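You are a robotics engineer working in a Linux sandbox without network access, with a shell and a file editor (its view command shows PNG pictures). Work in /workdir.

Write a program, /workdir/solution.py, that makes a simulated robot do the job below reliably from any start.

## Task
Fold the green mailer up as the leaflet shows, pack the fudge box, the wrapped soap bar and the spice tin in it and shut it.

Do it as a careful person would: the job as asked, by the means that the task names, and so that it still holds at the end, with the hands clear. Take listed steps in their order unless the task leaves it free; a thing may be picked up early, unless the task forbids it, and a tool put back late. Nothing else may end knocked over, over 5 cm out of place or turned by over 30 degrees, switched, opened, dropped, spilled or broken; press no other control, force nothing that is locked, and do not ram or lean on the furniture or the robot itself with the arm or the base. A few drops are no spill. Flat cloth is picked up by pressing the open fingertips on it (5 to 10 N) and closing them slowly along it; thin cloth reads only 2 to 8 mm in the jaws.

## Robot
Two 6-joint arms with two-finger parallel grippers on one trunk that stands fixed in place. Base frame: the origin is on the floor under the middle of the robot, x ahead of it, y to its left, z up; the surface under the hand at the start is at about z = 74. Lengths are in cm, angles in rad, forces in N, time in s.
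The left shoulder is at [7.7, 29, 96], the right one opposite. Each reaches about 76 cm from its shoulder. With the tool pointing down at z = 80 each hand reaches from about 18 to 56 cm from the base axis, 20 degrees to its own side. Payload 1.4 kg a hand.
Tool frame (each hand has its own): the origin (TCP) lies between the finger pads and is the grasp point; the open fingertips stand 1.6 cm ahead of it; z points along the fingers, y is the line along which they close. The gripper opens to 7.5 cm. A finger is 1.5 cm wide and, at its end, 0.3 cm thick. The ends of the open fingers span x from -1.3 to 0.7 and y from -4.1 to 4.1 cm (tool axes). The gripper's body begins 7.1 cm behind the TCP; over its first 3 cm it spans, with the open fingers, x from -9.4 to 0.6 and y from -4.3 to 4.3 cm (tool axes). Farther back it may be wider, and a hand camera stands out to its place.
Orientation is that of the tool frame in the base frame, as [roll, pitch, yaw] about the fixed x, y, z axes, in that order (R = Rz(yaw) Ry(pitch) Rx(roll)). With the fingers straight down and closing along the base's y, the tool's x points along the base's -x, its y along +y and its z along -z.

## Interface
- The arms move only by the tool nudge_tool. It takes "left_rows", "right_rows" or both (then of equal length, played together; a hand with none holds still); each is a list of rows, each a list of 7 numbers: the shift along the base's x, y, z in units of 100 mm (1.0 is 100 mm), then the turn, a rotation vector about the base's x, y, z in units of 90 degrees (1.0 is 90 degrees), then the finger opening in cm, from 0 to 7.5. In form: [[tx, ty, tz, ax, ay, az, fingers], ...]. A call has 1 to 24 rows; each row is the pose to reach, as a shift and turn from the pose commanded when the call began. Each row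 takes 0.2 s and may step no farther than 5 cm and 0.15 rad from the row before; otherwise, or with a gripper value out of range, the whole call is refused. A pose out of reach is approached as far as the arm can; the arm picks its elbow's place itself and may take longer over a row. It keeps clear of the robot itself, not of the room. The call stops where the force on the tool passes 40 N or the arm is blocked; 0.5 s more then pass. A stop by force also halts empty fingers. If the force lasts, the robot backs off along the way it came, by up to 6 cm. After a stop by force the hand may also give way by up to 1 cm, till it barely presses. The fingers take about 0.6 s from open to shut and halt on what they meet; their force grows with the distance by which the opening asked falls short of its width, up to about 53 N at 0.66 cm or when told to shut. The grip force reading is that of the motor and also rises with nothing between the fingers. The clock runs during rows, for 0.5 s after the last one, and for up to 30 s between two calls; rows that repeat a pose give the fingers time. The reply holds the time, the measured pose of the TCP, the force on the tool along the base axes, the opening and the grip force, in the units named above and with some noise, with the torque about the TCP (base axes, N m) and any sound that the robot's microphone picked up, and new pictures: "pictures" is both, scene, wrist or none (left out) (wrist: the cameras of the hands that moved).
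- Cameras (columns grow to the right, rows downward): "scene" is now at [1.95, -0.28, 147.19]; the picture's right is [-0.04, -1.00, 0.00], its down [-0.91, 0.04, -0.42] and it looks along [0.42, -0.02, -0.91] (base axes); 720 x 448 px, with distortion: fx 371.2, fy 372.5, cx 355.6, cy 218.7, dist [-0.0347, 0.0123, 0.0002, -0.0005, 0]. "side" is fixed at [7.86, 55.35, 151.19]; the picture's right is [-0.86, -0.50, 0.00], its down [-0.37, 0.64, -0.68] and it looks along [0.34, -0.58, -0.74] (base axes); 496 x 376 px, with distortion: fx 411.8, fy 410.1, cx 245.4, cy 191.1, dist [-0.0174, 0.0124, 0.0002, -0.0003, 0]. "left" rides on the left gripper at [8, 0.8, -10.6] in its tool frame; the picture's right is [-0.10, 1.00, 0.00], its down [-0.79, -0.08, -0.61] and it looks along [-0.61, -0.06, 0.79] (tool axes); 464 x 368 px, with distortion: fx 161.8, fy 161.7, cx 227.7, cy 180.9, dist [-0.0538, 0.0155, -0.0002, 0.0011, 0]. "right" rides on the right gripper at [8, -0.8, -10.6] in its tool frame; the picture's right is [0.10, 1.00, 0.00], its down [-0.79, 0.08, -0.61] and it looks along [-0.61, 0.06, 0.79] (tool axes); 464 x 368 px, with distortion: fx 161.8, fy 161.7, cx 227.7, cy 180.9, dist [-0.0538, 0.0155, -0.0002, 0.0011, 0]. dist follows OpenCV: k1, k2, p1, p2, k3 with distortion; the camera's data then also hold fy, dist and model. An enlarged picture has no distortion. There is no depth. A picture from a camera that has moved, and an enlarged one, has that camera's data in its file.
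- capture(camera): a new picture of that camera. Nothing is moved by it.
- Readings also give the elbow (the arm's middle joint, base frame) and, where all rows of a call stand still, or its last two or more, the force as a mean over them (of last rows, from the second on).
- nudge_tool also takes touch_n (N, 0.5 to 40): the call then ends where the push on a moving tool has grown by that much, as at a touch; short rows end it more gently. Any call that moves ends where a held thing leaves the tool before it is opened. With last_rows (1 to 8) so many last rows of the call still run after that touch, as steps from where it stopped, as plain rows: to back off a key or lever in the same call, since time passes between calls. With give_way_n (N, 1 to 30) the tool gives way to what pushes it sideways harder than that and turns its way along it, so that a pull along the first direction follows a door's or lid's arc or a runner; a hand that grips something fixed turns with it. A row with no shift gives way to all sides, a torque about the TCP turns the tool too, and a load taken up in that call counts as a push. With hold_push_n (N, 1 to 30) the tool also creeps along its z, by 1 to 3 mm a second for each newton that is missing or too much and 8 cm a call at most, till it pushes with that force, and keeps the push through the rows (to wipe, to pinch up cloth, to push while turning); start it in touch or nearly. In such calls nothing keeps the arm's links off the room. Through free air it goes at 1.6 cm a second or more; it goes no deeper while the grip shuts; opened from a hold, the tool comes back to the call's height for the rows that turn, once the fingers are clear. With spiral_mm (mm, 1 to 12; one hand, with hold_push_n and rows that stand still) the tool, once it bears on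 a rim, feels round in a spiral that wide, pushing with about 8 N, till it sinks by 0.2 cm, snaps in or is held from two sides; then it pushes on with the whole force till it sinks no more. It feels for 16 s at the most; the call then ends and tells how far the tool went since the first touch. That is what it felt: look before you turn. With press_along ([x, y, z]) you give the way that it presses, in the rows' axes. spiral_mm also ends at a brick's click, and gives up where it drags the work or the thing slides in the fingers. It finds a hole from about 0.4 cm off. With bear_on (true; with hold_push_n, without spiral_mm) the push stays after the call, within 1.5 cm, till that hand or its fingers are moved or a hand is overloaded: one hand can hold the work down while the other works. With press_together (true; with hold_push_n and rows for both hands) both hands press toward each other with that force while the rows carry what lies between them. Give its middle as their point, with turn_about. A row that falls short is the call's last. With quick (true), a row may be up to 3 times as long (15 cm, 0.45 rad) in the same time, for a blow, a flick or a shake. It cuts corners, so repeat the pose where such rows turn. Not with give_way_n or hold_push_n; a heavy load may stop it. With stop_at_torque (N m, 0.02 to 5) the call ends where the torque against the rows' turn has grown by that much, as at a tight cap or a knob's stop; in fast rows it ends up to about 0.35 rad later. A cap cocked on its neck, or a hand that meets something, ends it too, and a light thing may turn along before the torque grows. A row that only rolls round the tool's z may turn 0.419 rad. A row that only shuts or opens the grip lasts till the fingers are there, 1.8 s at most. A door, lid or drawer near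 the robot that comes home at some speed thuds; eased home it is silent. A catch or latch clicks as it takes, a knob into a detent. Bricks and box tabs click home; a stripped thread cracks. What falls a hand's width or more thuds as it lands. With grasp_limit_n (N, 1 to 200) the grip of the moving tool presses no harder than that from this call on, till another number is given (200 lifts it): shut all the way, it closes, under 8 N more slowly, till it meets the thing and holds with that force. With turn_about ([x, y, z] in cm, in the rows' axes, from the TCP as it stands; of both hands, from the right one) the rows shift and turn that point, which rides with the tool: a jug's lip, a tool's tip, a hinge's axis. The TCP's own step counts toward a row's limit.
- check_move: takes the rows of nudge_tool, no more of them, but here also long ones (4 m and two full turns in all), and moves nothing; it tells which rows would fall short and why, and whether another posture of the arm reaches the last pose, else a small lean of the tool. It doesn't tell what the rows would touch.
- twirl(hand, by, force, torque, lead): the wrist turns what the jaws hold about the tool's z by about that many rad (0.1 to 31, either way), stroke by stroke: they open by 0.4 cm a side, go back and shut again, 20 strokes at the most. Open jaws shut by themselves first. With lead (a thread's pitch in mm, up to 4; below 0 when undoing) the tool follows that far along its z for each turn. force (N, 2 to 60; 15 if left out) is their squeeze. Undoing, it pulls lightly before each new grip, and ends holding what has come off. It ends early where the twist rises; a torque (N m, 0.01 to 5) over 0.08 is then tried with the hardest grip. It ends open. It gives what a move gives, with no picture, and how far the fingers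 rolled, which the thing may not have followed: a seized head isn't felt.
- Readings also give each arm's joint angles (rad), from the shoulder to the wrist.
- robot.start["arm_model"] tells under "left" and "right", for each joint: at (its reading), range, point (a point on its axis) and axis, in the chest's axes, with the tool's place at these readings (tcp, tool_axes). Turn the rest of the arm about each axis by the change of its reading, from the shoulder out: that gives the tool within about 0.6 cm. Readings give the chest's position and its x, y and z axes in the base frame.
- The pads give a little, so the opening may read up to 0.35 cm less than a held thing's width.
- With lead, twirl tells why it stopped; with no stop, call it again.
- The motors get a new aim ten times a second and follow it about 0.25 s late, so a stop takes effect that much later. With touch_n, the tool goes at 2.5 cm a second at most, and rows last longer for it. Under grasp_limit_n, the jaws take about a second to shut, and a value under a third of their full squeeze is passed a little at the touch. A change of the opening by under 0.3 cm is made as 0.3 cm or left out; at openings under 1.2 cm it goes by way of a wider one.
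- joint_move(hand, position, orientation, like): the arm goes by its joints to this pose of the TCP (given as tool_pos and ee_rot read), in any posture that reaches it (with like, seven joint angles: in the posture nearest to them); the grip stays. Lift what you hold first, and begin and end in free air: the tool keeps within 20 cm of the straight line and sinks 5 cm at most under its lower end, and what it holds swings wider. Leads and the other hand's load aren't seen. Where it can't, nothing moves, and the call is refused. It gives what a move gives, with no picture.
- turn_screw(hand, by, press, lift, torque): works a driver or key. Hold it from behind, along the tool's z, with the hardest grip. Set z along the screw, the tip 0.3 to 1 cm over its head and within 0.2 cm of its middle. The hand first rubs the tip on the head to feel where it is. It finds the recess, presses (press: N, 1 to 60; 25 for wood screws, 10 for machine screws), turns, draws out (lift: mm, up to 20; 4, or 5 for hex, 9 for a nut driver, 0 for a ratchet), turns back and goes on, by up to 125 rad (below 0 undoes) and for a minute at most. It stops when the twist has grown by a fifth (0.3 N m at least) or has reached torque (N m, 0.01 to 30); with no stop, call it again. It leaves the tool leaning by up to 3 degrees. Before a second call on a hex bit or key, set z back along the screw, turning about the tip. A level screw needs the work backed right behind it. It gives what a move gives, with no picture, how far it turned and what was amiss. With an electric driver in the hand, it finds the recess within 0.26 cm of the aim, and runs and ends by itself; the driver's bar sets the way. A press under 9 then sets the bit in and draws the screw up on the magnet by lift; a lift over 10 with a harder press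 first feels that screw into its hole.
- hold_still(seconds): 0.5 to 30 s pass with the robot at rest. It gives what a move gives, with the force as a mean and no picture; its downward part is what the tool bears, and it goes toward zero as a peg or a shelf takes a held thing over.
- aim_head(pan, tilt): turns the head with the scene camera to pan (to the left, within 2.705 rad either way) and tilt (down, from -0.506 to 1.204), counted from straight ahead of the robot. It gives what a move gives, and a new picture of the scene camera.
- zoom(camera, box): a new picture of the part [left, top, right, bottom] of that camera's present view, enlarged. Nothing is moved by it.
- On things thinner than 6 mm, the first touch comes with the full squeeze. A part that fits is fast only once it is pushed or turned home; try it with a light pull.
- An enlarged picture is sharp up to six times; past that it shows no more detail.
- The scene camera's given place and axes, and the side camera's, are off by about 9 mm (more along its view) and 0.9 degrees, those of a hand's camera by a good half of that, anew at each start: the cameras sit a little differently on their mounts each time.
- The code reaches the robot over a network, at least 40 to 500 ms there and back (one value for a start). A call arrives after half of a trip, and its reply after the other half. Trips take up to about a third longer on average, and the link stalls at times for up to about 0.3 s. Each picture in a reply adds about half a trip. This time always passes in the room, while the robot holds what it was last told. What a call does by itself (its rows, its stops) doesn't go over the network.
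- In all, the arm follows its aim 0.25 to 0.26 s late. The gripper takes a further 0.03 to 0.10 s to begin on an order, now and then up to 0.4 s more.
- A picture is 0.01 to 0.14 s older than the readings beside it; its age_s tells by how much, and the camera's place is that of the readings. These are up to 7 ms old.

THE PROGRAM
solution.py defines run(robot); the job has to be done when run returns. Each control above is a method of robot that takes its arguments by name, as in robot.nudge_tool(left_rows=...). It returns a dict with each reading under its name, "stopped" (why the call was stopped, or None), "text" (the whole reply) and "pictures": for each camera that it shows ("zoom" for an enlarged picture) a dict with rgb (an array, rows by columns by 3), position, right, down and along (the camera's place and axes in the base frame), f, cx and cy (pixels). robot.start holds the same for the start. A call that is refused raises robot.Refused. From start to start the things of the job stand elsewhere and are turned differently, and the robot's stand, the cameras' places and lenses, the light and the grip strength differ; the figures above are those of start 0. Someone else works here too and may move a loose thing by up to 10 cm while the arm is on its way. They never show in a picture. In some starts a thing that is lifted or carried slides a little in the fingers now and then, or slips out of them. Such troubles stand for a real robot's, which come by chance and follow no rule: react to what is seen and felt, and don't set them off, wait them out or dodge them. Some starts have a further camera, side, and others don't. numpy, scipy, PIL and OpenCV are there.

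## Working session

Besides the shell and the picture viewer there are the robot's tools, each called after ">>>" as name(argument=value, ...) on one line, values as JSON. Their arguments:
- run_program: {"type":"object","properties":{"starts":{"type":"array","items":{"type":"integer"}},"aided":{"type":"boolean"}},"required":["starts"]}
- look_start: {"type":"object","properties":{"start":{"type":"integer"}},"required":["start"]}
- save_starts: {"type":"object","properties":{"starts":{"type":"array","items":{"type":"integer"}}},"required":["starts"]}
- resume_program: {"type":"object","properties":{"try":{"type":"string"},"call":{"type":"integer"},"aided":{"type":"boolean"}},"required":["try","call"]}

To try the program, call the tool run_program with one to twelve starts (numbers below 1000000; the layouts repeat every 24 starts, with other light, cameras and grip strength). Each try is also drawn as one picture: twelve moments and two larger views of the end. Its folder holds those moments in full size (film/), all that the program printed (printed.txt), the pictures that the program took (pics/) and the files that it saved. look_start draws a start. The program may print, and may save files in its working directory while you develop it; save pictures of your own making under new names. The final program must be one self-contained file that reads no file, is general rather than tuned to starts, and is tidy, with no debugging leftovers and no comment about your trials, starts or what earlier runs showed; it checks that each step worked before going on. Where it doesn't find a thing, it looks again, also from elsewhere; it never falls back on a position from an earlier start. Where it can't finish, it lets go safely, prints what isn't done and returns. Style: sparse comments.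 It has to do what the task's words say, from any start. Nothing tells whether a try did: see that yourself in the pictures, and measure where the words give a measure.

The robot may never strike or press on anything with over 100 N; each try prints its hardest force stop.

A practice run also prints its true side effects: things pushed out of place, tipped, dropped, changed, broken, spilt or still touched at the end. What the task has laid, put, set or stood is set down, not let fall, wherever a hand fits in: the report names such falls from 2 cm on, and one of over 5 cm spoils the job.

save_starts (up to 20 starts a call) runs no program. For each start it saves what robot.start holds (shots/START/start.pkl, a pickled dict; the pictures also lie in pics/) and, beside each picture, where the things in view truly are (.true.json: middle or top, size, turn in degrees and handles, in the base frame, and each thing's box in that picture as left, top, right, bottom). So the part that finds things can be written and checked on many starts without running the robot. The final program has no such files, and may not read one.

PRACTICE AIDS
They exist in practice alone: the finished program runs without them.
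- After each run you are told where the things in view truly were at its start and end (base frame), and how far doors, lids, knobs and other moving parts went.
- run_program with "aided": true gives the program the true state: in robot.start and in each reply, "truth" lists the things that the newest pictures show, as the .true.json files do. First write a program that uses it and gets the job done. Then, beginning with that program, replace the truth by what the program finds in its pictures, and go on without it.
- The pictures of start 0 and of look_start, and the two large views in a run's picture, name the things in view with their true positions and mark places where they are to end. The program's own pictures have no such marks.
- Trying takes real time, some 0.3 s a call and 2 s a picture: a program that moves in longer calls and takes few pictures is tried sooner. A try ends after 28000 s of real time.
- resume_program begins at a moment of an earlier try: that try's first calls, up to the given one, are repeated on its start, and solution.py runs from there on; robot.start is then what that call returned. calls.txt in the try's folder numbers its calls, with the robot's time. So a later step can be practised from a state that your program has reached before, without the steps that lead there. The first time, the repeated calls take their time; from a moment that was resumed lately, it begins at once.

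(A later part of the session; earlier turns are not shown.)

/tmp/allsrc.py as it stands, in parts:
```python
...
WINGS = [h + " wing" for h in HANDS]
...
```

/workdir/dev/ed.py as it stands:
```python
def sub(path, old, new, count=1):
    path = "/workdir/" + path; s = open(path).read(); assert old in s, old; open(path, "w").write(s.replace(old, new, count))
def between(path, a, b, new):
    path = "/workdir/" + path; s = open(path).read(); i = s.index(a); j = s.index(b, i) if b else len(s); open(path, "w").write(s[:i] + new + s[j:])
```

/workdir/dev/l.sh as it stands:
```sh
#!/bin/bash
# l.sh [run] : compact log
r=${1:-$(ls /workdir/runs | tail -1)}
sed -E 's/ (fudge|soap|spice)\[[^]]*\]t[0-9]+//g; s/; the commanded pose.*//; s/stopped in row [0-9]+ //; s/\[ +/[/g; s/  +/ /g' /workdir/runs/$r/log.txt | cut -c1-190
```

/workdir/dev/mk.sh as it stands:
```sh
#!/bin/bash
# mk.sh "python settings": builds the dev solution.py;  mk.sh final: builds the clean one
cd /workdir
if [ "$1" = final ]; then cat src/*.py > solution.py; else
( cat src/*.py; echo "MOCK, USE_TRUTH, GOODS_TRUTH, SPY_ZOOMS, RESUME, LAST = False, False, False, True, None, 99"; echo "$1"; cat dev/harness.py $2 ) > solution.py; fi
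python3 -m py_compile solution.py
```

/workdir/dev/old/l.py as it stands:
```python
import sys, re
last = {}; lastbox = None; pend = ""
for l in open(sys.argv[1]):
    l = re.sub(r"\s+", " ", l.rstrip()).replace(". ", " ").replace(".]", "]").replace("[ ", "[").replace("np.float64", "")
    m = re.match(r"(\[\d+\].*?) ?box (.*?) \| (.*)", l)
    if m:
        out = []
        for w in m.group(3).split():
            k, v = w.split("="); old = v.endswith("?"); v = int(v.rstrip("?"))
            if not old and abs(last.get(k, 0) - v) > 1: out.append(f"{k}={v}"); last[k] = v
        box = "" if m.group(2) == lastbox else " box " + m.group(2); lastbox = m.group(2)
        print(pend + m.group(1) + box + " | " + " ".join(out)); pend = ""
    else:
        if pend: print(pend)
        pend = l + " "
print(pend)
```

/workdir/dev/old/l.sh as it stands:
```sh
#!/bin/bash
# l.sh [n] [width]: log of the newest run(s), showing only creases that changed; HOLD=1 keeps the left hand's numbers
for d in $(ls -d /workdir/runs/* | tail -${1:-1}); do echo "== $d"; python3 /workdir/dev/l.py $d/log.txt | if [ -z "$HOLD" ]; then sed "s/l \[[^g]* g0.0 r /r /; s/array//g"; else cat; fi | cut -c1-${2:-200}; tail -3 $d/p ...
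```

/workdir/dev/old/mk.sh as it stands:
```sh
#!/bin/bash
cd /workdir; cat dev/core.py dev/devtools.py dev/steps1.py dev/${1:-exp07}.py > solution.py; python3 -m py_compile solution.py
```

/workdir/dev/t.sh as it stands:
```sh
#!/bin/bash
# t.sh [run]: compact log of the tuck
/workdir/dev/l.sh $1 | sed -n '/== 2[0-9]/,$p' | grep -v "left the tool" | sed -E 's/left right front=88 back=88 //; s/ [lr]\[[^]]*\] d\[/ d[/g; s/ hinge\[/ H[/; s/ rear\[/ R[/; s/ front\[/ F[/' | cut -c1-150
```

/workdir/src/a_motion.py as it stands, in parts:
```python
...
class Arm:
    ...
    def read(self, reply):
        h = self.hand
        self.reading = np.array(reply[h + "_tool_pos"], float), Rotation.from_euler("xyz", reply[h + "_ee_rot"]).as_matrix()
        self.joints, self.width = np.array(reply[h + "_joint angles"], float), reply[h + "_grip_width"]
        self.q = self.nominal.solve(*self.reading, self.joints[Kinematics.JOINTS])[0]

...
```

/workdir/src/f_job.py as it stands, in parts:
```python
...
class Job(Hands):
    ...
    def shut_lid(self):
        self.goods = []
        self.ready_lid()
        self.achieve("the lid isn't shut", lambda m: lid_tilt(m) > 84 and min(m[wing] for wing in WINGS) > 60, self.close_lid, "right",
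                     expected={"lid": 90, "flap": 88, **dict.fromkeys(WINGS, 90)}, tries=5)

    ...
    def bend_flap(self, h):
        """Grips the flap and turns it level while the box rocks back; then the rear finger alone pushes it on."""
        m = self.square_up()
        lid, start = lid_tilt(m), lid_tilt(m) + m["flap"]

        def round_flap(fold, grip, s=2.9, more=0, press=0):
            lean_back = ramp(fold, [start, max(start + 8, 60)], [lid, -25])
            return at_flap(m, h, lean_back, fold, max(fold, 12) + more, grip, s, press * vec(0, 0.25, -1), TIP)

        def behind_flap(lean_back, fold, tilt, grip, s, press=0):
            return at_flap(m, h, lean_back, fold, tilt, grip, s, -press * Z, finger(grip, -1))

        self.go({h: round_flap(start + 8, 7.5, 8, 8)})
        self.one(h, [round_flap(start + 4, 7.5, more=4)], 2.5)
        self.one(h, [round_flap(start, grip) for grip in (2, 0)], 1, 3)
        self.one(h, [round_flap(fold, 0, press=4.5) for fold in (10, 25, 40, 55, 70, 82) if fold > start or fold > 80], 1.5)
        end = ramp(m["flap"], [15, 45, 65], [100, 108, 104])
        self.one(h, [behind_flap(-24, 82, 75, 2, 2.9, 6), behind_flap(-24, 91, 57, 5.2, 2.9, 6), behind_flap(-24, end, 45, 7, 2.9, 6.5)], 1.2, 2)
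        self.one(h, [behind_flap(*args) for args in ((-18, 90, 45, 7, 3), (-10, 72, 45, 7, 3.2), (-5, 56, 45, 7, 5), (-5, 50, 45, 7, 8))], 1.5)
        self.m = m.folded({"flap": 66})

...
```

View /workdir/runs/107_start19/film.png

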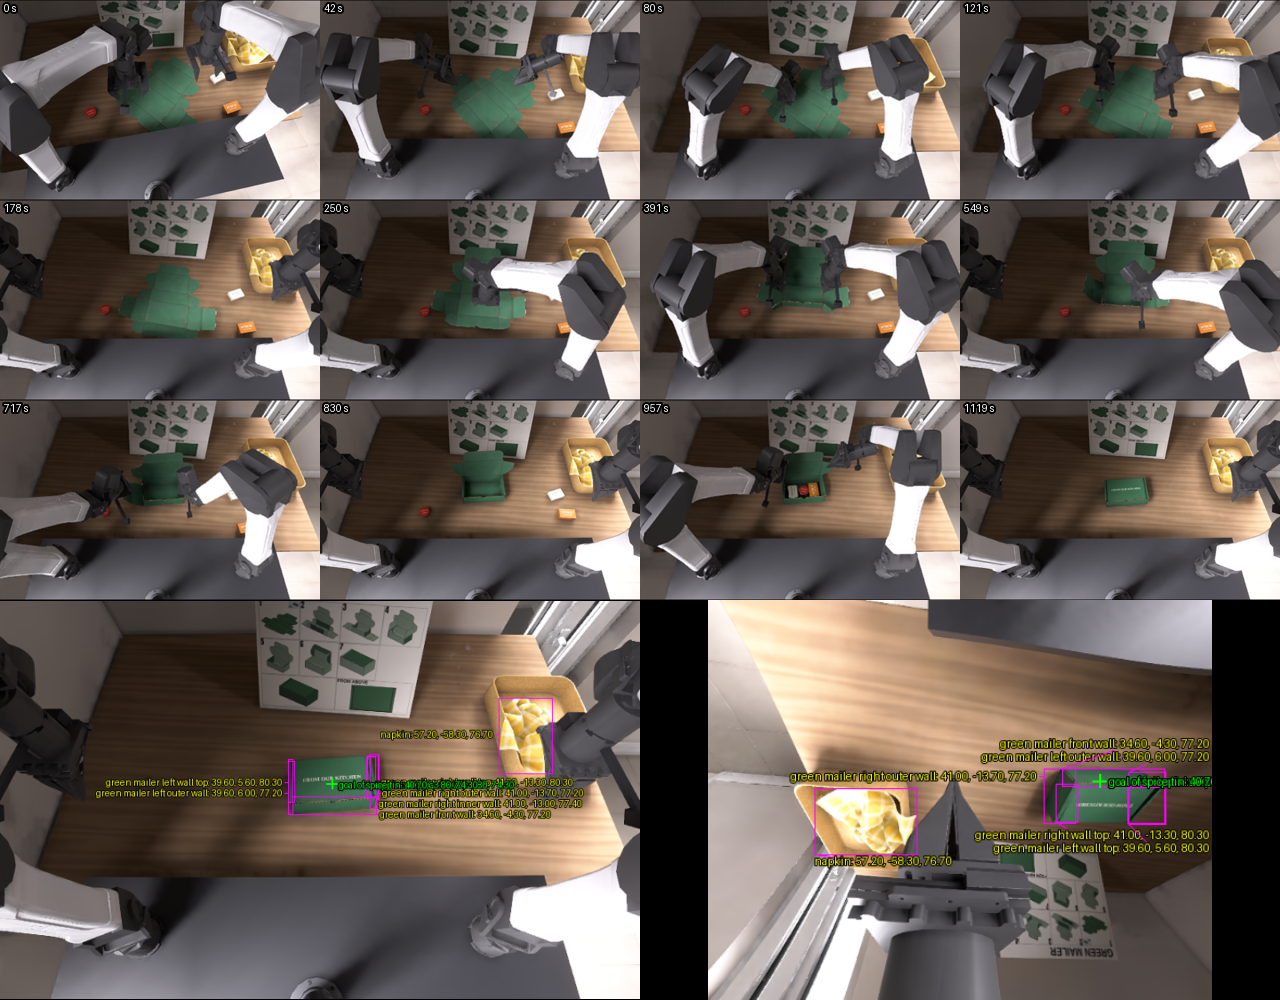

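```bash
cd /workdir; dev/t.sh | head -12; python3 - <<'E'
exec(open('/workdir/dev/ed.py').read())
sub('src/f_job.py','min(m[wing] for wing in WINGS) > 60, self.close_lid','min(m[wing] for wing in WINGS) > 35, self.close_lid')
E
for r in runs/103_start*; do echo $r; dev/t.sh $(basename $r) | sed -n 1,9p | grep -E "flap=" ; done
```

```text
== 20 bend_flap ('right',) call 493 t 998
 [494] d[0.2 -0.1 -0.2] g7.5 | H[5.9 17.2] R[9. 26.7] F[2. 24.1]
 [495] d[-0. 0. -0.] g7.5 | H[5.9 17.2] R[9.5 21.2] F[2.4 19.2]
 [496] d[0.1 0.3 0.1] g0.2 | box(42.6,-3.1,5) lid=5 flap=5 H[5.7 17.3] R[5.7 20.1] F[5.5 20.1]
 [497] d[0.2 0. -0.3] g0.2 | base=11 lid=1 flap=93 H[10.4 16.9] R[7.5 17.2] F[7.5 17. ]
 [498] d[0.2 0.4 0.6] g7.0 | base=0 lid=10 flap=47 H[4.9 17. ] R[6.9 15.3] F[1.9 10.4]
 [499] d[-0.2 0.1 0.2] g7.0 | box(41.3,-3.6,5) lid=2 H[5. 17.2] R[0.5 22.3] F[-4.5 17.4]
 [500] | H[5. 17.2] R[-17.2 22.3] F[-17.2 22.3]
LOOK[501] (41.4,-3.6,5) s0.79 lid=7 flap=42 LW=68 RW=68
== 20 bend_flap ('right',) call 501 t 1023
 [502] d[-0.3 0.3 0.9] g7.5 | H[4.9 17.2] R[3.3 24.1] F[-0.2 17.4]
 [503] d[-0.1 -0.2 -0.2] g7.5 | H[4.9 17.2] R[6.6 22.5] F[2.5 16.2]
runs/103_start1
 [477] d[0.2 0.3 0. ] g0.2 | box(40.0,-0.2,-0) lid=5 flap=5 H[6. 17.2] R[5.8 20.2] F[5.6 20.2]
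 [478] d[0.3 -0.1 -0.4] g0.2 | base=11 lid=1 flap=93 H[10.5 16.9] R[7.6 17.3] F[7.5 17.1]
 [479] d[0.2 0. -0.1] g6.0 | base=6 lid=-2 flap=113 H[9.7 17. ] R[7.2 16.5] F[3.5 11.7]
 [480] d[-0.2 -0. 0.1] g7.0 | base=0 lid=2 flap=56 H[7. 17.2] R[0.8 22.6] F[-4.2 17.7]
LOOK[482] (40.1,-0.2,-1) s0.83 lid=4 flap=56 LW=68 RW=67
runs/103_start14
 [437] d[0.2 0.5 -0. ] g0.2 | box(41.0,0.2,3) lid=6 flap=4 H[5.1 17.4] R[5.2 20.2] F[5. 20.2]
 [438] d[0.3 -0. -0.4] g0.2 | base=12 lid=1 flap=94 H[10.1 16.9] R[7.5 17.3] F[7.5 17.1]
 [439] d[0.2 0.1 0.1] g6.0 | base=7 lid=-2 flap=119 H[9.4 17. ] R[7.1 16.3] F[3.4 11.6]
 [440] d[-0. -0.1 0. ] g7.0 | base=0 lid=2 flap=61 H[6.5 17.2] R[0.9 22.7] F[-4. 17.7]
LOOK[442] (41.2,0.2,2) s0.80 flap=60 LW=70 RW=69
runs/103_start17
 [440] d[0.4 -0.1 -0. ] g0.2 | box(42.4,-0.2,-1) lid=6 flap=5 H[6. 17.3] R[5.7 20.2] F[5.5 20.2]
 [441] d[0.4 -0.1 -0.4] g0.2 | base=10 lid=1 flap=92 H[10.4 16.9] R[7.6 17.4] F[7.5 17.2]
 [442] d[0.4 -0.1 -0.4] g6.1 | base=6 lid=-2 flap=108 H[9.7 17. ] R[7.3 16.8] F[3.6 12. ]
 [443] d[0.1 -0. 0.1] g7.0 | base=0 lid=2 flap=55 H[7. 17.2] R[0.8 22.6] F[-4.2 17.7]
LOOK[445] (42.5,-0.3,-1) s0.81 lid=4 flap=55 LW=69 RW=69
runs/103_start19
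runs/103_start28
 [524] d[0.1 0.3 -0.3] g0.2 | box(40.6,3.8,-0) lid=3 flap=8 H[5.7 17.2] R[5.8 20.5] F[5.5 20.4]
 [525] d[0.2 -0.1 -0.1] g0.2 | base=16 flap=97 H[10.8 16.6] R[7.6 17. ] F[7.5 16.8]
 [526] d[0.1 0.4 0.7] g6.0 | base=9 lid=-2 flap=127 H[9.5 16.9] R[6.9 15.6] F[3.1 11. ]
 [527] d[-0. -0. 0.3] g7.0 | base=0 lid=2 flap=64 H[6.1 17.2] R[0.8 22.5] F[-4.1 17.5]
LOOK[529] (40.8,3.8,-1) s0.84 flap=64 LW=68 RW=69
runs/103_start6
 [424] d[0.2 0.3 0.1] g0.2 | box(42.1,-0.6,-3) lid=5 flap=5 H[5.8 17.3] R[5.7 20.2] F[5.5 20.1]
 [425] d[0.2 0. -0.4] g0.2 | base=10 lid=1 flap=92 H[10.1 16.9] R[7.5 17.4] F[7.4 17.2]
 [426] d[0.3 -0.2 -0.7] g6.1 | base=6 lid=-3 flap=101 H[9.6 17. ] R[7.4 17.1] F[3.8 12.2]
 [427] d[-0.1 -0.1 0.2] g7.0 | base=0 back=91 lid=1 flap=50 H[6.7 17.2] R[0.8 22.5] F[-4.1 17.6]
LOOK[429] (42.2,-0.6,-3) s0.70 lid=11 flap=16 LW=63 RW=61 ERR lid:11/1
```

```bash
cd /workdir; sed -i 's/\[15, 45, 65\], \[100, 108, 104\]/[15, 45, 65], [96, 108, 104]/' src/f_job.py; python3 dev/mock.py 8 2>&1 | grep -v "arms gap" | tail; dev/mk.sh ""
```

```text
layout 8
FINISHED
steps 1 2 3 4 5 6 7 8 9 11 13 14 15 16 18 19 20 21 t 828
   cpu 21
```

>>> run_program(starts=[312,314,315,317,319,320], aided=true)

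```text
start 312: the program ran to its end; ended at 1115 s after 534 calls; force stops 3, the hardest at 40 N; side effects: none; picture: runs/108_start312/film.png
truly, at the start (base frame, cm): green mailer middle [34.6, 8.0, 74.1], turned -55.0 degrees; fudge box middle [31.2, -31.0, 75.0], turned -99.0 degrees; green mailer inside top [34.9, 8.2, 74.3], turned -55.0 degrees; wrapped soap bar middle [42.9, -33.5, 75.0], turned -107.0 degrees; spice tin middle [35.6, 29.9, 75.0], turned -105.0 degrees; green mailer right front ear middle [34.5, -6.8, 74.1], turned to -0.0 degrees (shut 90.0, open 0.0); green mailer left outer wall middle [27.2, 18.5, 74.1], turned to -0.0 degrees (shut 90.0, open 0.0); green mailer front wall middle [27.5, 3.0, 74.1], turned to 0.0 degrees (shut 90.0, open 0.0); green mailer back wall middle [41.7, 13.0, 74.1], turned to -0.0 degrees (shut 90.0, open 0.0); green mailer left front ear middle [20.7, 12.8, 74.1], turned to -0.0 degrees (shut 90.0, open 0.0); green mailer left back ear middle [34.7, 22.7, 74.1], turned to 0.0 degrees (shut 90.0, open 0.0); green mailer left wall top middle [25.2, 21.3, 74.1], turned to 0.0 degrees (shut 90.0, open 0.0); green mailer right wall top middle [44.0, -5.3, 74.1], turned to 0.0 degrees (shut 90.0, open 0.0); green mailer right outer wall middle [42.1, -2.6, 74.1], turned to -0.0 degrees (shut 90.0, open 0.0); green mailer left inner wall middle [23.3, 24.0, 74.1], turned to 0.0 degrees (shut 90.0, open 0.0); green mailer right inner wall middle [45.9, -8.0, 74.1], turned to 0.0 degrees (shut 90.0, open 0.0)
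truly, at the end (base frame, cm): green mailer middle [38.3, -0.4, 74.1], turned -92.0 degrees; fudge box middle [38.2, -5.7, 75.3], turned 177.0 degrees; green mailer inside top [38.7, -0.4, 74.3], turned -92.0 degrees; wrapped soap bar middle [38.5, 4.6, 75.3], turned 178.0 degrees; spice tin middle [38.2, -0.3, 75.3], turned 165.0 degrees; green mailer right lid wing middle [41.3, -10.1, 85.7], turned to 67.2 degrees (shut 90.0, open 0.0); green mailer left lid wing middle [42.0, 9.1, 85.7], turned to 67.3 degrees (shut 90.0, open 0.0); green mailer right wall top middle [37.9, -9.9, 80.3], turned to 85.3 degrees (shut 90.0, open 0.0); green mailer left wall top middle [38.7, 9.1, 80.3], turned to 78.0 degrees (shut 90.0, open 0.0); green mailer right front ear middle [34.7, -9.7, 77.1], turned to 89.5 degrees (shut 90.0, open 0.0); green mailer left front ear middle [35.5, 9.3, 77.1], turned to 89.5 degrees (shut 90.0, open 0.0); green mailer right outer wall middle [37.9, -10.2, 77.2], turned to 89.6 degrees (shut 90.0, open 0.0); green mailer left outer wall middle [38.7, 9.5, 77.2], turned to 89.7 degrees (shut 90.0, open 0.0); green mailer right inner wall middle [37.9, -9.5, 77.3], turned to 94.0 degrees (shut 90.0, open 0.0); green mailer left inner wall middle [38.6, 8.8, 77.4], turned to 101.2 degrees (shut 90.0, open 0.0); green mailer right back ear middle [41.0, -10.0, 77.1], turned to 89.5 degrees (shut 90.0, open 0.0)
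truly, parts that move: green mailer right front ear turns from 90 (shut) to 0 (open) degrees: -0 at the start, -67.6 to 172 on the way, 89.5 at the end; green mailer left outer wall turns from 90 (shut) to 0 (open) degrees: -0 at the start, -6.5 to 92 on the way, 89.7 at the end; green mailer front wall turns from 90 (shut) to 0 (open) degrees: 0 at the start, 0 to 158.9 on the way, 89.5 at the end; green mailer back wall turns from 90 (shut) to 0 (open) degrees: -0 at the start, -0 to 146.6 on the way, 90.2 at the end; green mailer left front ear turns from 90 (shut) to 0 (open) degrees: -0 at the start, -67.6 to 172 on the way, 89.5 at the end; green mailer left back ear turns from 90 (shut) to 0 (open) degrees: 0 at the start, -21.1 to 156.6 on the way, 89.5 at the end; green mailer left wall top turns from 90 (shut) to 0 (open) degrees: 0 at the start, -2.4 to 80.3 on the way, 78 at the end; green mailer right wall top turns from 90 (shut) to 0 (open) degrees: 0 at the start, -2.1 to 89.6 on the way, 85.3 at the end
start_creases was stopped: stopped in row 3 (left hand): the force on the tool passed its limit at 40 N (the readings are from after the stop); the commanded po
start_creases was stopped: stopped in row 3 (right hand): the force on the tool passed its limit at 40 N (the readings are from after the stop); the commanded p
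start_creases was stopped: stopped in row 3 (left hand): the force on the tool passed its limit at 40 N (the readings are from after the stop); the commanded po
push_wing_back was stopped: out of reach
NOT FINISHED the flap isn't bent
steps 1 2 2 2 2 3 4 5 6 7 8 9 11 12 13 14 15 16 18 19 20 20 20 20 t 1114

start 314: the program ran to its end; ended at 1282 s after 540 calls; force stops 1, the hardest at 40 N; side effects: none; picture: runs/108_start314/film.png
truly, at the start (base frame, cm): green mailer middle [38.6, 1.6, 74.1], turned -86.0 degrees; fudge box middle [34.6, -25.4, 75.0], turned -60.0 degrees; green mailer inside top [39.0, 1.6, 74.3], turned -86.0 degrees; wrapped soap bar middle [48.0, -25.0, 75.0], turned -90.0 degrees; spice tin middle [44.6, 35.1, 75.0], turned -100.0 degrees; green mailer left wall top middle [37.4, 17.8, 74.1], turned to 0.0 degrees (shut 90.0, open 0.0); green mailer left outer wall middle [37.6, 14.5, 74.1], turned to -0.0 degrees (shut 90.0, open 0.0); green mailer left inner wall middle [37.1, 21.1, 74.1], turned to 0.0 degrees (shut 90.0, open 0.0); green mailer left front ear middle [29.2, 12.9, 74.1], turned to -0.0 degrees (shut 90.0, open 0.0); green mailer left back ear middle [46.3, 14.2, 74.1], turned to 0.0 degrees (shut 90.0, open 0.0); green mailer front wall middle [30.0, 0.9, 74.1], turned to 0.0 degrees (shut 90.0, open 0.0); green mailer right front ear middle [31.0, -11.0, 74.1], turned to -0.0 degrees (shut 90.0, open 0.0); green mailer back wall middle [47.3, 2.2, 74.1], turned to -0.0 degrees (shut 90.0, open 0.0); green mailer left lid wing middle [55.0, 13.8, 74.1], turned to 0.0 degrees (shut 90.0, open 0.0); green mailer right outer wall middle [39.6, -11.3, 74.1], turned to -0.0 degrees (shut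 90.0, open 0.0); green mailer right wall top middle [39.9, -14.7, 74.1], turned to 0.0 degrees (shut 90.0, open 0.0)
truly, at the end (base frame, cm): green mailer middle [41.1, -0.1, 74.1], turned -89.0 degrees; fudge box middle [40.6, -5.5, 75.3], turned 2.0 degrees; green mailer inside top [41.5, -0.1, 74.3], turned -89.0 degrees; wrapped soap bar middle [40.5, 4.9, 75.3], turned -175.0 degrees; spice tin middle [40.6, 0.0, 75.3], turned 158.0 degrees; green mailer right wall top middle [41.2, -9.6, 80.3], turned to 74.8 degrees (shut 90.0, open 0.0); green mailer left wall top middle [41.0, 9.4, 80.3], turned to 80.7 degrees (shut 90.0, open 0.0); green mailer right front ear middle [38.0, -9.7, 77.1], turned to 89.5 degrees (shut 90.0, open 0.0); green mailer left front ear middle [37.8, 9.3, 77.1], turned to 89.5 degrees (shut 90.0, open 0.0); green mailer right outer wall middle [41.2, -10.0, 77.2], turned to 89.7 degrees (shut 90.0, open 0.0); green mailer right inner wall middle [41.2, -9.3, 77.4], turned to 104.3 degrees (shut 90.0, open 0.0); green mailer left outer wall middle [41.0, 9.7, 77.2], turned to 89.6 degrees (shut 90.0, open 0.0); green mailer right lid wing middle [41.3, -8.9, 77.8], turned to 89.0 degrees (shut 90.0, open 0.0); green mailer left inner wall middle [41.0, 9.0, 77.4], turned to 98.5 degrees (shut 90.0, open 0.0); green mailer left lid wing middle [41.1, 8.6, 77.8], turned to 89.0 degrees (shut 90.0, open 0.0); green mailer right back ear middle [44.3, -9.6, 77.0], turned to 89.5 degrees (shut 90.0, open 0.0)
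truly, parts that move: green mailer left wall top turns from 90 (shut) to 0 (open) degrees: 0 at the start, -2.3 to 82.3 on the way, 80.7 at the end; green mailer left outer wall turns from 90 (shut) to 0 (open) degrees: -0 at the start, -5.1 to 90.9 on the way, 89.6 at the end; green mailer left inner wall turns from 90 (shut) to 0 (open) degrees: 0 at the start, 0 to 138.6 on the way, 98.5 at the end; green mailer left front ear turns from 90 (shut) to 0 (open) degrees: -0 at the start, -75.2 to 172 on the way, 89.5 at the end; green mailer left back ear turns from 90 (shut) to 0 (open) degrees: 0 at the start, -22.9 to 158.2 on the way, 89.5 at the end; green mailer front wall turns from 90 (shut) to 0 (open) degrees: 0 at the start, 0 to 160.5 on the way, 89.2 at the end; green mailer right front ear turns from 90 (shut) to 0 (open) degrees: -0 at the start, -75.2 to 172 on the way, 89.5 at the end; green mailer back wall turns from 90 (shut) to 0 (open) degrees: -0 at the start, -0 to 147.5 on the way, 91.2 at the end
fold_ears was stopped: stopped in row 2 (left hand): the force on the tool passed its limit at 40 N (the readings are from after the stop); the commanded pose i
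roll_side was stopped: stopped in row 3 (left hand): the arm was blocked; the commanded pose is now the measured one
FINISHED
steps 1 2 3 4 5 6 7 7 8 9 11 11 12 13 14 15 16 18 19 20 21 t 1282

start 315: the program ran to its end; ended at 995 s after 509 calls; force stops 0; side effects: none; picture: runs/108_start315/film.png
truly, at the start (base frame, cm): green mailer middle [43.2, 7.7, 74.1], turned -143.0 degrees; fudge box middle [34.5, -30.1, 75.0], turned -93.0 degrees; green mailer inside top [43.5, 7.3, 74.3], turned -143.0 degrees; wrapped soap bar middle [48.0, -29.6, 75.0], turned -69.0 degrees; spice tin middle [43.6, 34.1, 75.0], turned -87.0 degrees; green mailer front wall middle [38.0, 14.6, 74.1], turned to 0.0 degrees (shut 90.0, open 0.0); green mailer right front ear middle [28.5, 7.3, 74.1], turned to -0.0 degrees (shut 90.0, open 0.0); green mailer left front ear middle [47.6, 21.7, 74.1], turned to -0.0 degrees (shut 90.0, open 0.0); green mailer right inner wall middle [27.6, -4.2, 74.1], turned to 0.0 degrees (shut 90.0, open 0.0); green mailer right back ear middle [38.9, -6.4, 74.1], turned to 0.0 degrees (shut 90.0, open 0.0); green mailer right wall top middle [30.3, -2.2, 74.1], turned to 0.0 degrees (shut 90.0, open 0.0); green mailer right outer wall middle [33.0, -0.1, 74.1], turned to -0.0 degrees (shut 90.0, open 0.0); green mailer left outer wall middle [53.5, 15.4, 74.1], turned to -0.0 degrees (shut 90.0, open 0.0); green mailer right lid wing middle [45.0, -12.7, 74.1], turned to 0.0 degrees (shut 90.0, open 0.0); green mailer left wall top middle [56.2, 17.5, 74.1], turned to 0.0 degrees (shut 90.0, open 0.0); green mailer back wall middle [48.5, 0.7, 74.1], turned to -0.0 degrees (shut 90.0, open 0.0)
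truly, at the end (base frame, cm): green mailer middle [41.1, 0.1, 74.1], turned -88.0 degrees; fudge box middle [41.4, -4.8, 75.3], turned -179.0 degrees; green mailer inside top [41.5, 0.1, 74.3], turned -88.0 degrees; wrapped soap bar middle [41.2, 5.3, 75.3], turned 5.0 degrees; spice tin middle [41.0, 0.1, 75.3], turned -167.0 degrees; green mailer left wall top middle [40.8, 9.6, 80.2], turned to 92.1 degrees (shut 90.0, open 0.0); green mailer right wall top middle [41.3, -9.4, 80.3], turned to 77.8 degrees (shut 90.0, open 0.0); green mailer right front ear middle [38.2, -9.5, 77.1], turned to 89.5 degrees (shut 90.0, open 0.0); green mailer left front ear middle [37.6, 9.5, 77.1], turned to 89.5 degrees (shut 90.0, open 0.0); green mailer left outer wall middle [40.8, 9.9, 77.2], turned to 89.6 degrees (shut 90.0, open 0.0); green mailer right outer wall middle [41.3, -9.8, 77.2], turned to 89.7 degrees (shut 90.0, open 0.0); green mailer right inner wall middle [41.3, -9.0, 77.4], turned to 101.4 degrees (shut 90.0, open 0.0); green mailer left inner wall middle [40.8, 9.2, 77.2], turned to 87.2 degrees (shut 90.0, open 0.0); green mailer left lid wing middle [40.9, 8.8, 77.8], turned to 89.0 degrees (shut 90.0, open 0.0); green mailer right lid wing middle [41.4, -8.6, 77.8], turned to 89.0 degrees (shut 90.0, open 0.0); green mailer left back ear middle [43.9, 9.7, 77.0], turned to 89.5 degrees (shut 90.0, open 0.0)
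truly, parts that move: green mailer front wall turns from 90 (shut) to 0 (open) degrees: 0 at the start, 0 to 160.9 on the way, 89.2 at the end; green mailer right front ear turns from 90 (shut) to 0 (open) degrees: -0 at the start, -76.9 to 172 on the way, 89.5 at the end; green mailer left front ear turns from 90 (shut) to 0 (open) degrees: -0 at the start, -76.9 to 172 on the way, 89.5 at the end; green mailer right inner wall turns from 90 (shut) to 0 (open) degrees: 0 at the start, 0 to 134.2 on the way, 101.4 at the end; green mailer right back ear turns from 90 (shut) to 0 (open) degrees: 0 at the start, -11.3 to 154.5 on the way, 89.5 at the end; green mailer right wall top turns from 90 (shut) to 0 (open) degrees: 0 at the start, -1.6 to 82.7 on the way, 77.8 at the end; green mailer right outer wall turns from 90 (shut) to 0 (open) degrees: -0 at the start, -5.5 to 98.6 on the way, 89.7 at the end; green mailer left outer wall turns from 90 (shut) to 0 (open) degrees: -0 at the start, -7.5 to 92.1 on the way, 89.6 at the end
FINISHED
steps 1 2 3 4 5 6 7 8 9 11 12 13 14 15 16 18 19 20 21 t 995

start 317: the program ran to its end; ended at 476 s after 211 calls; force stops 1, the hardest at 40 N; side effects: none; picture: runs/108_start317/film.png
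truly, at the start (base frame, cm): green mailer middle [46.4, -3.9, 74.1], turned -71.0 degrees; fudge box middle [41.4, -41.9, 75.0], turned -70.0 degrees; green mailer inside top [46.7, -3.7, 74.3], turned -71.0 degrees; wrapped soap bar middle [53.1, -41.6, 75.0], turned -89.0 degrees; spice tin middle [50.2, 20.1, 75.0], turned -77.0 degrees; green mailer left front ear middle [34.4, 4.7, 74.1], turned to -0.0 degrees (shut 90.0, open 0.0); green mailer left wall top middle [41.1, 11.5, 74.1], turned to 0.0 degrees (shut 90.0, open 0.0); green mailer left outer wall middle [42.2, 8.3, 74.1], turned to -0.0 degrees (shut 90.0, open 0.0); green mailer right front ear middle [42.2, -18.0, 74.1], turned to -0.0 degrees (shut 90.0, open 0.0); green mailer left inner wall middle [40.0, 14.7, 74.1], turned to 0.0 degrees (shut 90.0, open 0.0); green mailer front wall middle [38.2, -6.7, 74.1], turned to 0.0 degrees (shut 90.0, open 0.0); green mailer right wall top middle [51.7, -19.3, 74.1], turned to 0.0 degrees (shut 90.0, open 0.0); green mailer right outer wall middle [50.6, -16.1, 74.1], turned to -0.0 degrees (shut 90.0, open 0.0); green mailer right inner wall middle [52.8, -22.4, 74.1], turned to 0.0 degrees (shut 90.0, open 0.0); green mailer left back ear middle [50.6, 10.3, 74.1], turned to 0.0 degrees (shut 90.0, open 0.0); green mailer back wall middle [54.6, -1.0, 74.1], turned to -0.0 degrees (shut 90.0, open 0.0)
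truly, at the end (base frame, cm): green mailer middle [42.0, -2.2, 74.4], turned -82.0 degrees; fudge box middle [41.4, -41.9, 75.0], turned -70.0 degrees; green mailer inside top [42.4, -2.1, 74.5], turned -82.0 degrees; wrapped soap bar middle [53.1, -41.6, 75.0], turned -89.0 degrees; spice tin middle [50.2, 20.1, 75.0], turned -77.0 degrees; green mailer right inner wall middle [44.5, -21.0, 76.0], turned to 37.7 degrees (shut 90.0, open 0.0); green mailer left inner wall middle [39.4, 16.7, 75.9], turned to 35.2 degrees (shut 90.0, open 0.0); green mailer right front ear middle [35.1, -15.2, 74.7], turned to 0.3 degrees (shut 90.0, open 0.0); green mailer right wall top middle [44.2, -18.3, 74.2], turned to 1.7 degrees (shut 90.0, open 0.0); green mailer left wall top middle [39.8, 13.9, 74.2], turned to 1.6 degrees (shut 90.0, open 0.0); green mailer right outer wall middle [43.7, -15.0, 74.3], turned to -2.5 degrees (shut 90.0, open 0.0); green mailer left front ear middle [31.9, 8.5, 74.7], turned to 0.3 degrees (shut 90.0, open 0.0); green mailer left outer wall middle [40.2, 10.6, 74.3], turned to -2.1 degrees (shut 90.0, open 0.0); green mailer left back ear middle [48.2, 10.8, 76.3], turned to 0.2 degrees (shut 90.0, open 0.0); green mailer right back ear middle [51.4, -13.0, 76.3], turned to 0.0 degrees (shut 90.0, open 0.0); green mailer left lid wing middle [55.0, 10.7, 81.8], turned to 0.1 degrees (shut 90.0, open 0.0)
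truly, parts that move: green mailer left front ear turns from 90 (shut) to 0 (open) degrees: -0 at the start, -0 to 0.4 on the way, 0.3 at the end; green mailer left wall top turns from 90 (shut) to 0 (open) degrees: 0 at the start, 0 to 6.8 on the way, 1.6 at the end; green mailer left outer wall turns from 90 (shut) to 0 (open) degrees: -0 at the start, -3.8 to 1.3 on the way, -2.1 at the end; green mailer right front ear turns from 90 (shut) to 0 (open) degrees: -0 at the start, -0 to 0.4 on the way, 0.3 at the end; green mailer left inner wall turns from 90 (shut) to 0 (open) degrees: 0 at the start, 0 to 56.2 on the way, 35.2 at the end; green mailer front wall turns from 90 (shut) to 0 (open) degrees: 0 at the start, 0 to 6.9 on the way, 5.2 at the end; green mailer right wall top turns from 90 (shut) to 0 (open) degrees: 0 at the start, 0 to 5.8 on the way, 1.7 at the end; green mailer right outer wall turns from 90 (shut) to 0 (open) degrees: -0 at the start, -4.7 to 2.5 on the way, -2.5 at the end
fold_front was stopped: stopped in row 2 (left hand): the force on the tool passed its limit at 40 N (the readings are from after the stop); the commanded pose 
NOT FINISHED the front wall isn't up
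steps 1 2 3 4 4 4 4 t 475

start 319: the program ran to its end; ended at 1088 s after 526 calls; force stops 1, the hardest at 40 N; side effects: none; picture: runs/108_start319/film.png
truly, at the start (base frame, cm): green mailer middle [36.7, -3.3, 74.1], turned -53.0 degrees; fudge box middle [35.0, -34.4, 75.0], turned -104.0 degrees; green mailer inside top [37.0, -3.1, 74.3], turned -53.0 degrees; wrapped soap bar middle [49.4, -33.0, 75.0], turned -94.0 degrees; spice tin middle [44.8, 30.7, 75.0], turned -104.0 degrees; green mailer left outer wall middle [28.9, 7.0, 74.1], turned to -0.0 degrees (shut 90.0, open 0.0); green mailer right front ear middle [37.0, -18.1, 74.1], turned to -0.0 degrees (shut 90.0, open 0.0); green mailer left wall top middle [26.9, 9.7, 74.1], turned to 0.0 degrees (shut 90.0, open 0.0); green mailer left back ear middle [36.3, 11.4, 74.1], turned to 0.0 degrees (shut 90.0, open 0.0); green mailer left inner wall middle [24.9, 12.4, 74.1], turned to 0.0 degrees (shut 90.0, open 0.0); green mailer left front ear middle [22.6, 1.2, 74.1], turned to -0.0 degrees (shut 90.0, open 0.0); green mailer front wall middle [29.7, -8.5, 74.1], turned to 0.0 degrees (shut 90.0, open 0.0); green mailer right outer wall middle [44.4, -13.7, 74.1], turned to -0.0 degrees (shut 90.0, open 0.0); green mailer right wall top middle [46.4, -16.4, 74.1], turned to 0.0 degrees (shut 90.0, open 0.0); green mailer back wall middle [43.6, 1.9, 74.1], turned to -0.0 degrees (shut 90.0, open 0.0); green mailer left lid wing middle [44.0, 15.8, 74.1], turned to 0.0 degrees (shut 90.0, open 0.0)
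truly, at the end (base frame, cm): green mailer middle [40.2, -0.5, 74.1], turned -95.0 degrees; fudge box middle [39.5, -5.7, 75.3], turned 176.0 degrees; green mailer inside top [40.6, -0.5, 74.3], turned -95.0 degrees; wrapped soap bar middle [40.5, 4.5, 75.3], turned 178.0 degrees; spice tin middle [43.2, -0.8, 75.3], turned -136.0 degrees; green mailer right wall top middle [39.5, -10.0, 80.3], turned to 89.3 degrees (shut 90.0, open 0.0); green mailer right front ear middle [36.3, -9.7, 77.1], turned to 89.5 degrees (shut 90.0, open 0.0); green mailer right outer wall middle [39.5, -10.3, 77.2], turned to 89.5 degrees (shut 90.0, open 0.0); green mailer left wall top middle [41.0, 9.0, 80.3], turned to 77.4 degrees (shut 90.0, open 0.0); green mailer right inner wall middle [39.5, -9.6, 77.3], turned to 90.1 degrees (shut 90.0, open 0.0); green mailer right lid wing middle [39.6, -9.2, 77.8], turned to 89.0 degrees (shut 90.0, open 0.0); green mailer left front ear middle [37.8, 9.3, 77.1], turned to 89.5 degrees (shut 90.0, open 0.0); green mailer right back ear middle [42.6, -10.2, 77.0], turned to 89.5 degrees (shut 90.0, open 0.0); green mailer left outer wall middle [41.0, 9.3, 77.2], turned to 89.7 degrees (shut 90.0, open 0.0); green mailer left inner wall middle [41.0, 8.6, 77.4], turned to 101.8 degrees (shut 90.0, open 0.0); green mailer left lid wing middle [41.0, 8.2, 77.8], turned to 89.0 degrees (shut 90.0, open 0.0)
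truly, parts that move: green mailer left outer wall turns from 90 (shut) to 0 (open) degrees: -0 at the start, -4.4 to 93 on the way, 89.7 at the end; green mailer right front ear turns from 90 (shut) to 0 (open) degrees: -0 at the start, -78 to 172 on the way, 89.5 at the end; green mailer left wall top turns from 90 (shut) to 0 (open) degrees: 0 at the start, -2.2 to 79.7 on the way, 77.4 at the end; green mailer left back ear turns from 90 (shut) to 0 (open) degrees: 0 at the start, -23.1 to 160.3 on the way, 89.5 at the end; green mailer left inner wall turns from 90 (shut) to 0 (open) degrees: 0 at the start, 0 to 131.7 on the way, 101.8 at the end; green mailer left front ear turns from 90 (shut) to 0 (open) degrees: -0 at the start, -78 to 172 on the way, 89.5 at the end; green mailer front wall turns from 90 (shut) to 0 (open) degrees: 0 at the start, 0 to 161.2 on the way, 89.2 at the end; green mailer right outer wall turns from 90 (shut) to 0 (open) degrees: -0 at the start, -2.9 to 96.7 on the way, 89.5 at the end
fold_front was stopped: stopped in row 2 (left hand): the force on the tool passed its limit at 40 N (the readings are from after the stop); the commanded pose 
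pack was stopped: stopped in row 10 (left hand): the held thing left the tool; the commanded pose is now the measured one
FINISHED
steps 1 2 3 4 4 5 6 7 8 9 11 12 13 14 15 16 16 18 19 20 20 21 t 1088

start 320: the program ran to its end; ended at 1163 s after 541 calls; force stops 3, the hardest at 40 N; side effects: none; picture: runs/108_start320/film.png
truly, at the start (base frame, cm): green mailer middle [45.7, 4.0, 74.1], turned -74.0 degrees; fudge box middle [42.5, -40.5, 75.0], turned -93.0 degrees; green mailer inside top [46.1, 4.1, 74.3], turned -74.0 degrees; wrapped soap bar middle [51.9, -34.2, 75.0], turned -93.0 degrees; spice tin middle [51.0, 26.5, 75.0], turned -72.0 degrees; green mailer right front ear middle [40.7, -9.9, 74.1], turned to -0.0 degrees (shut 90.0, open 0.0); green mailer right inner wall middle [51.0, -14.9, 74.1], turned to 0.0 degrees (shut 90.0, open 0.0); green mailer right wall top middle [50.1, -11.7, 74.1], turned to 0.0 degrees (shut 90.0, open 0.0); green mailer right outer wall middle [49.2, -8.4, 74.1], turned to -0.0 degrees (shut 90.0, open 0.0); green mailer left inner wall middle [40.3, 22.9, 74.1], turned to 0.0 degrees (shut 90.0, open 0.0); green mailer left wall top middle [41.2, 19.7, 74.1], turned to 0.0 degrees (shut 90.0, open 0.0); green mailer front wall middle [37.3, 1.6, 74.1], turned to 0.0 degrees (shut 90.0, open 0.0); green mailer left outer wall middle [42.2, 16.4, 74.1], turned to -0.0 degrees (shut 90.0, open 0.0); green mailer left front ear middle [34.2, 13.2, 74.1], turned to -0.0 degrees (shut 90.0, open 0.0); green mailer right back ear middle [57.2, -5.2, 74.1], turned to 0.0 degrees (shut 90.0, open 0.0); green mailer left back ear middle [50.7, 17.9, 74.1], turned to 0.0 degrees (shut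 90.0, open 0.0)
truly, at the end (base frame, cm): green mailer middle [41.2, 0.3, 74.1], turned -89.0 degrees; fudge box middle [41.1, -5.3, 75.3], turned 2.0 degrees; green mailer inside top [41.6, 0.3, 74.3], turned -89.0 degrees; wrapped soap bar middle [40.8, 5.2, 75.3], turned 5.0 degrees; spice tin middle [41.0, -0.1, 75.3], turned -166.0 degrees; green mailer left wall top middle [41.0, 9.8, 80.3], turned to 79.0 degrees (shut 90.0, open 0.0); green mailer right wall top middle [41.5, -9.2, 80.3], turned to 79.0 degrees (shut 90.0, open 0.0); green mailer right front ear middle [38.3, -9.3, 77.1], turned to 89.5 degrees (shut 90.0, open 0.0); green mailer left front ear middle [37.8, 9.8, 77.1], turned to 89.5 degrees (shut 90.0, open 0.0); green mailer left outer wall middle [41.0, 10.2, 77.2], turned to 89.7 degrees (shut 90.0, open 0.0); green mailer right outer wall middle [41.5, -9.5, 77.2], turned to 89.6 degrees (shut 90.0, open 0.0); green mailer left inner wall middle [41.0, 9.5, 77.4], turned to 100.2 degrees (shut 90.0, open 0.0); green mailer right inner wall middle [41.5, -8.8, 77.4], turned to 100.2 degrees (shut 90.0, open 0.0); green mailer left lid wing middle [41.1, 9.1, 77.8], turned to 89.0 degrees (shut 90.0, open 0.0); green mailer right lid wing middle [41.5, -8.4, 77.8], turned to 89.0 degrees (shut 90.0, open 0.0); green mailer left back ear middle [44.1, 9.9, 77.0], turned to 89.5 degrees (shut 90.0, open 0.0)
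truly, parts that move: green mailer right front ear turns from 90 (shut) to 0 (open) degrees: -0 at the start, -77.6 to 172 on the way, 89.5 at the end; green mailer right inner wall turns from 90 (shut) to 0 (open) degrees: 0 at the start, 0 to 140.2 on the way, 100.2 at the end; green mailer right wall top turns from 90 (shut) to 0 (open) degrees: 0 at the start, -1.8 to 81.1 on the way, 79 at the end; green mailer right outer wall turns from 90 (shut) to 0 (open) degrees: -0 at the start, -4.8 to 91.6 on the way, 89.6 at the end; green mailer left inner wall turns from 90 (shut) to 0 (open) degrees: 0 at the start, 0 to 135.8 on the way, 100.2 at the end; green mailer left wall top turns from 90 (shut) to 0 (open) degrees: 0 at the start, -1.8 to 82.4 on the way, 79 at the end; green mailer front wall turns from 90 (shut) to 0 (open) degrees: 0 at the start, 0 to 161.1 on the way, 89.2 at the end; green mailer left outer wall turns from 90 (shut) to 0 (open) degrees: -0 at the start, -2.9 to 100.7 on the way, 89.7 at the end
start_creases was stopped: stopped in row 4 (right hand): the force on the tool passed its limit at 40 N (the readings are from after the stop); the commanded p
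start_creases was stopped: stopped in row 3 (right hand): the force on the tool passed its limit at 40 N (the readings are from after the stop); the commanded p
fold_front was stopped: stopped in row 2 (left hand): the force on the tool passed its limit at 40 N (the readings are from after the stop); the commanded pose 
pack was stopped: stopped in row 3 (right hand): the held thing left the tool; the commanded pose is now the measured one
FINISHED
steps 1 2 2 2 3 4 4 5 6 7 8 9 11 12 13 14 15 15 16 18 19 20 21 t 1163
```

```bash
cd /workdir; dev/l.sh 108_start312 | sed -n '/^== 2 /,/^== 3 /p' | head -75 | cut -c1-170
```

```text
== 2 start_creases () call 86 t 123
 [87] l[21.9 -0.5 6.2] d[-0.3 0.5 0.3] g7.5 r[21.7 -0. 6. ] d[-0.1 0. 0.4] g7.5 | 
 [88] l[17.9 -0.4 2.1] d[-0.5 0.4 -0.3] g7.5 r[17.8 -0.6 2.2] d[-0.4 0.6 -0.3] g7.5 | 
 [89] l[17.4 0.3 1.7] d[0.1 -0.3 0.1] g0.2 r[17.3 -0.1 1.5] d[0.2 0.1 0.3] g0.2 | LT=6 LI=51 RT=5 RI=52
 [91] l[18.5 0.4 1.9] d[0.3 -0.6 -0.4] g0.2 r[16.1 -6.7 1.7] d[0.1 -0.6 -0.2] g0.2 | box(30.4,-0.1,0) base=6 front=10 back=3 LO=-4 LI=42 RO=-3 RT=2 RI=43
 [92] l[18.8 -0. 1.8] d[0. -0.1 -0.3] g3.0 r[16.1 -7. 1.7] d[0. -0.3 -0.2] g3.0 | box(30.1,-0.1,1) base=0 back=-1 LT=2 LI=37
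 >>[93] (left hand): the force on the tool passed its limit at 40 N (the readings are from after the stop)
 [93] l[18.9 -0.3 1.6] d[-0. 0. 0.] g3.0 r[16.3 -6.5 1.6] d[0. 0. 0.] g3.0 | 
PRINT start_creases was stopped: (left hand): the force on the tool passed its limit at 40 N (the readings are from after the stop)
 [94] l[18.5 -0.3 2.2] d[0.4 -0. -0.6] g5.0 | 
 [95] l[24.5 2.1 6.6] d[-0.1 0.1 0.1] g5.0 | 
 [96] l[18.9 -0.6 10.2] d[0. 0.3 0.4] g5.0 | 
 [97] r[16. -7.1 2.1] d[0.2 0. -0.4] g5.0 | 
 [98] r[22.4 -8. 6.7] d[-0.1 1.1 0.2] g5.0 | 
 [99] r[16.1 -8. 10.6] d[0.1 1. 0.1] g5.0 | 
LOOK[103] (30.1,-0.1,1) s0.90 front=20 LT=19 LI=17 RT=19 RI=21 ERR front:20/10
== 2 start_creases () call 103 t 157
 [104] l[22. -0.4 6.2] d[-0.3 0.4 0.2] g7.5 r[21.8 -0.5 6.3] d[-0.1 0.5 0.1] g7.5 | 
 [105] l[17.8 -0.3 2.2] d[-0.3 0.3 -0.3] g7.5 r[17.6 -0.3 2.1] d[-0.1 0.3 -0.3] g7.5 | 
 [106] l[17.6 -0.1 1.7] d[-0.1 0.1 0.2] g0.2 r[17.4 -0.1 1.7] d[0. 0.1 0.1] g0.2 | LO=-1 LI=54 RI=56
 [108] l[17.9 1. 1.8] d[0. -0.9 -0.3] g0.2 r[17.7 0.5 1.7] d[0. -0.9 -0.2] g0.2 | box(30.9,0.1,-1) base=5 LO=-4 LI=43 RI=45
 [109] l[18.1 0.4 1.7] d[-0.1 -0.3 -0.2] g3.0 r[17.8 -0.2 1.7] d[-0.1 -0.2 -0.2] g3.0 | box(30.4,0.1,-2) base=0 LI=37 RI=42
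 >>[110] (right hand): the force on the tool passed its limit at 40 N (the readings are from after the stop)
 [110] l[18.1 1.2 1.7] d[-0. 0. 0.] g3.0 r[17.8 -0.4 1.5] d[0. 0. 0.] g3.0 | 
PRINT start_creases was stopped: (right hand): the force on the tool passed its limit at 40 N (the readings are from after the stop)
 [111] l[17.9 0.8 2.1] d[0.2 0.3 -0.5] g5.0 | 
 [112] l[24.1 1.7 6.7] d[-0.1 0.8 0.2] g5.0 | 
 [113] l[18.1 0.2 10.4] d[0. 1. 0.3] g5.0 | 
 [114] r[17.5 -0.3 2.2] d[0.4 -0. -0.7] g5.0 | 
 [115] r[23.9 0.9 6.5] d[-0.1 0. 0.2] g5.0 | 
 [116] r[17.8 -0.5 10.2] d[0. 0.1 0.3] g5.0 | 
LOOK[120] (30.5,0.1,-2) s0.89 front=13 LT=19 LI=17 RT=19 RI=21
== 2 start_creases () call 120 t 194
 [121] l[21.9 -0.6 6. ] d[-0.2 0.6 0.4] g7.5 r[21.7 -0.8 6.2] d[-0.1 0.8 0.2] g7.5 | 
 [122] l[17.7 -0.3 2.1] d[-0.2 0.3 -0.3] g7.5 r[17.7 -0.4 2.1] d[-0.2 0.4 -0.2] g7.5 | 
 [123] l[17.4 -0.1 1.6] d[0.1 0.1 0.2] g0.2 r[17.6 -0.2 1.7] d[-0.1 0.2 0.1] g0.2 | LO=-1 LI=54 RI=56
 [125] l[17.7 -0.1 1.8] d[0. -0.8 -0.3] g0.2 r[17.9 0.9 1.8] d[0.1 -0.8 -0.3] g0.2 | box(30.9,0.1,-0) base=5 back=2 LO=-4 LI=43 RI=45
 [126] l[17.8 -0.5 1.8] d[-0.1 -0.4 -0.3] g3.0 r[18. 0.3 1.7] d[-0. -0.2 -0.2] g3.0 | box(30.6,0.1,-1) base=0 back=-1 LI=37 RI=42
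 >>[127] (left hand): the force on the tool passed its limit at 40 N (the readings are from after the stop)
 [127] l[17.7 -1. 1.5] d[-0. 0. 0.] g3.0 r[18.1 1.2 1.5] d[0. 0. 0.] g3.0 | 
PRINT start_creases was stopped: (left hand): the force on the tool passed its limit at 40 N (the readings are from after the stop)
 [128] l[17.3 -1. 2.2] d[0.4 -0.1 -0.7] g5.0 | 
 [129] l[23.8 0.2 6.6] d[-0.1 0. 0.1] g5.0 | 
 [130] l[17.8 -1.1 10.3] d[-0. 0.1 0.2] g5.0 | 
 [131] r[18. 0.1 2.1] d[0.1 0.5 -0.4] g5.0 | 
 [132] r[24.1 1. 6.8] d[-0.2 1.2 0.1] g5.0 | 
 [133] r[18. -0.6 10.5] d[0. 1.3 0.2] g5.0 | 
LOOK[137] (30.6,0.1,-1) s0.89 front=12 LT=19 LI=18 RO=-4 RT=19 RI=21
== 2 start_creases () call 137 t 230
 [138] l[21.6 -0.5 6. ] d[0. 0.5 0.4] g7.5 r[21.6 -0.4 6.3] d[0. 0.4 0.2] g7.5 | 
 [139] l[17.7 -0.4 2.1] d[-0.2 0.4 -0.3] g7.5 r[17.6 -0.3 2.1] d[-0.2 0.3 -0.3] g7.5 | 
 [140] l[17.3 -0.2 1.7] d[0.1 0.2 0.1] g0.2 r[17.5 -0.1 1.5] d[-0.1 0.1 0.3] g0.2 | LI=56 RI=56
 [142] l[17.6 0.1 1.8] d[0.1 -0.9 -0.3] g0.2 r[17.9 0.4 1.7] d[0. -0.8 -0.2] g0.2 | box(30.9,-0.1,-1) base=5 back=2 LI=44 RI=44
 [143] l[17.8 -0.3 1.7] d[-0. -0.5 -0.2] g3.0 r[18. -0.1 1.7] d[-0.1 -0.4 -0.2] g3.0 | box(30.6,-0.1,-1) base=0 back=-1 LI=38 RI=42
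 [144] l[17.6 -1.6 1.5] d[0.2 0.7 -0. ] g3.0 r[17.8 -1.1 1.4] d[0.1 0.7 0.1] g3.0 | 
 [145] l[17.7 -0.9 1.5] d[0.1 0.1 -0. ] g0.2 r[18. -0.4 1.4] d[-0.1 -0. 0.1] g0.2 | LI=42
 [147] l[17.7 1.7 1.6] d[0. 0.8 0.2] g0.2 r[18. 2.1 1.5] d[-0.1 0.7 0.3] g0.2 | box(33.2,-0.2,-1) back=12
 [148] l[17.8 0.5 1.7] d[0. 0.3 0.1] g2.5 r[17.9 0.5 1.6] d[-0.1 0.3 0.2] g2.5 | box(33.7,-0.2,-1) base=13 LI=38
 [149] l[23.6 0. 7.4] d[-0.1 -0. -0. ] g4.0 r[23.6 0. 7.2] d[-0.1 -0. 0.1] g4.0 | 
LOOK[151] (33.8,-0.2,-1) s0.89 base=13 front=12 back=14 LT=19 LI=18 RO=-4 RT=19 RI=22
== 3 raise_back () call 151 t 265
```

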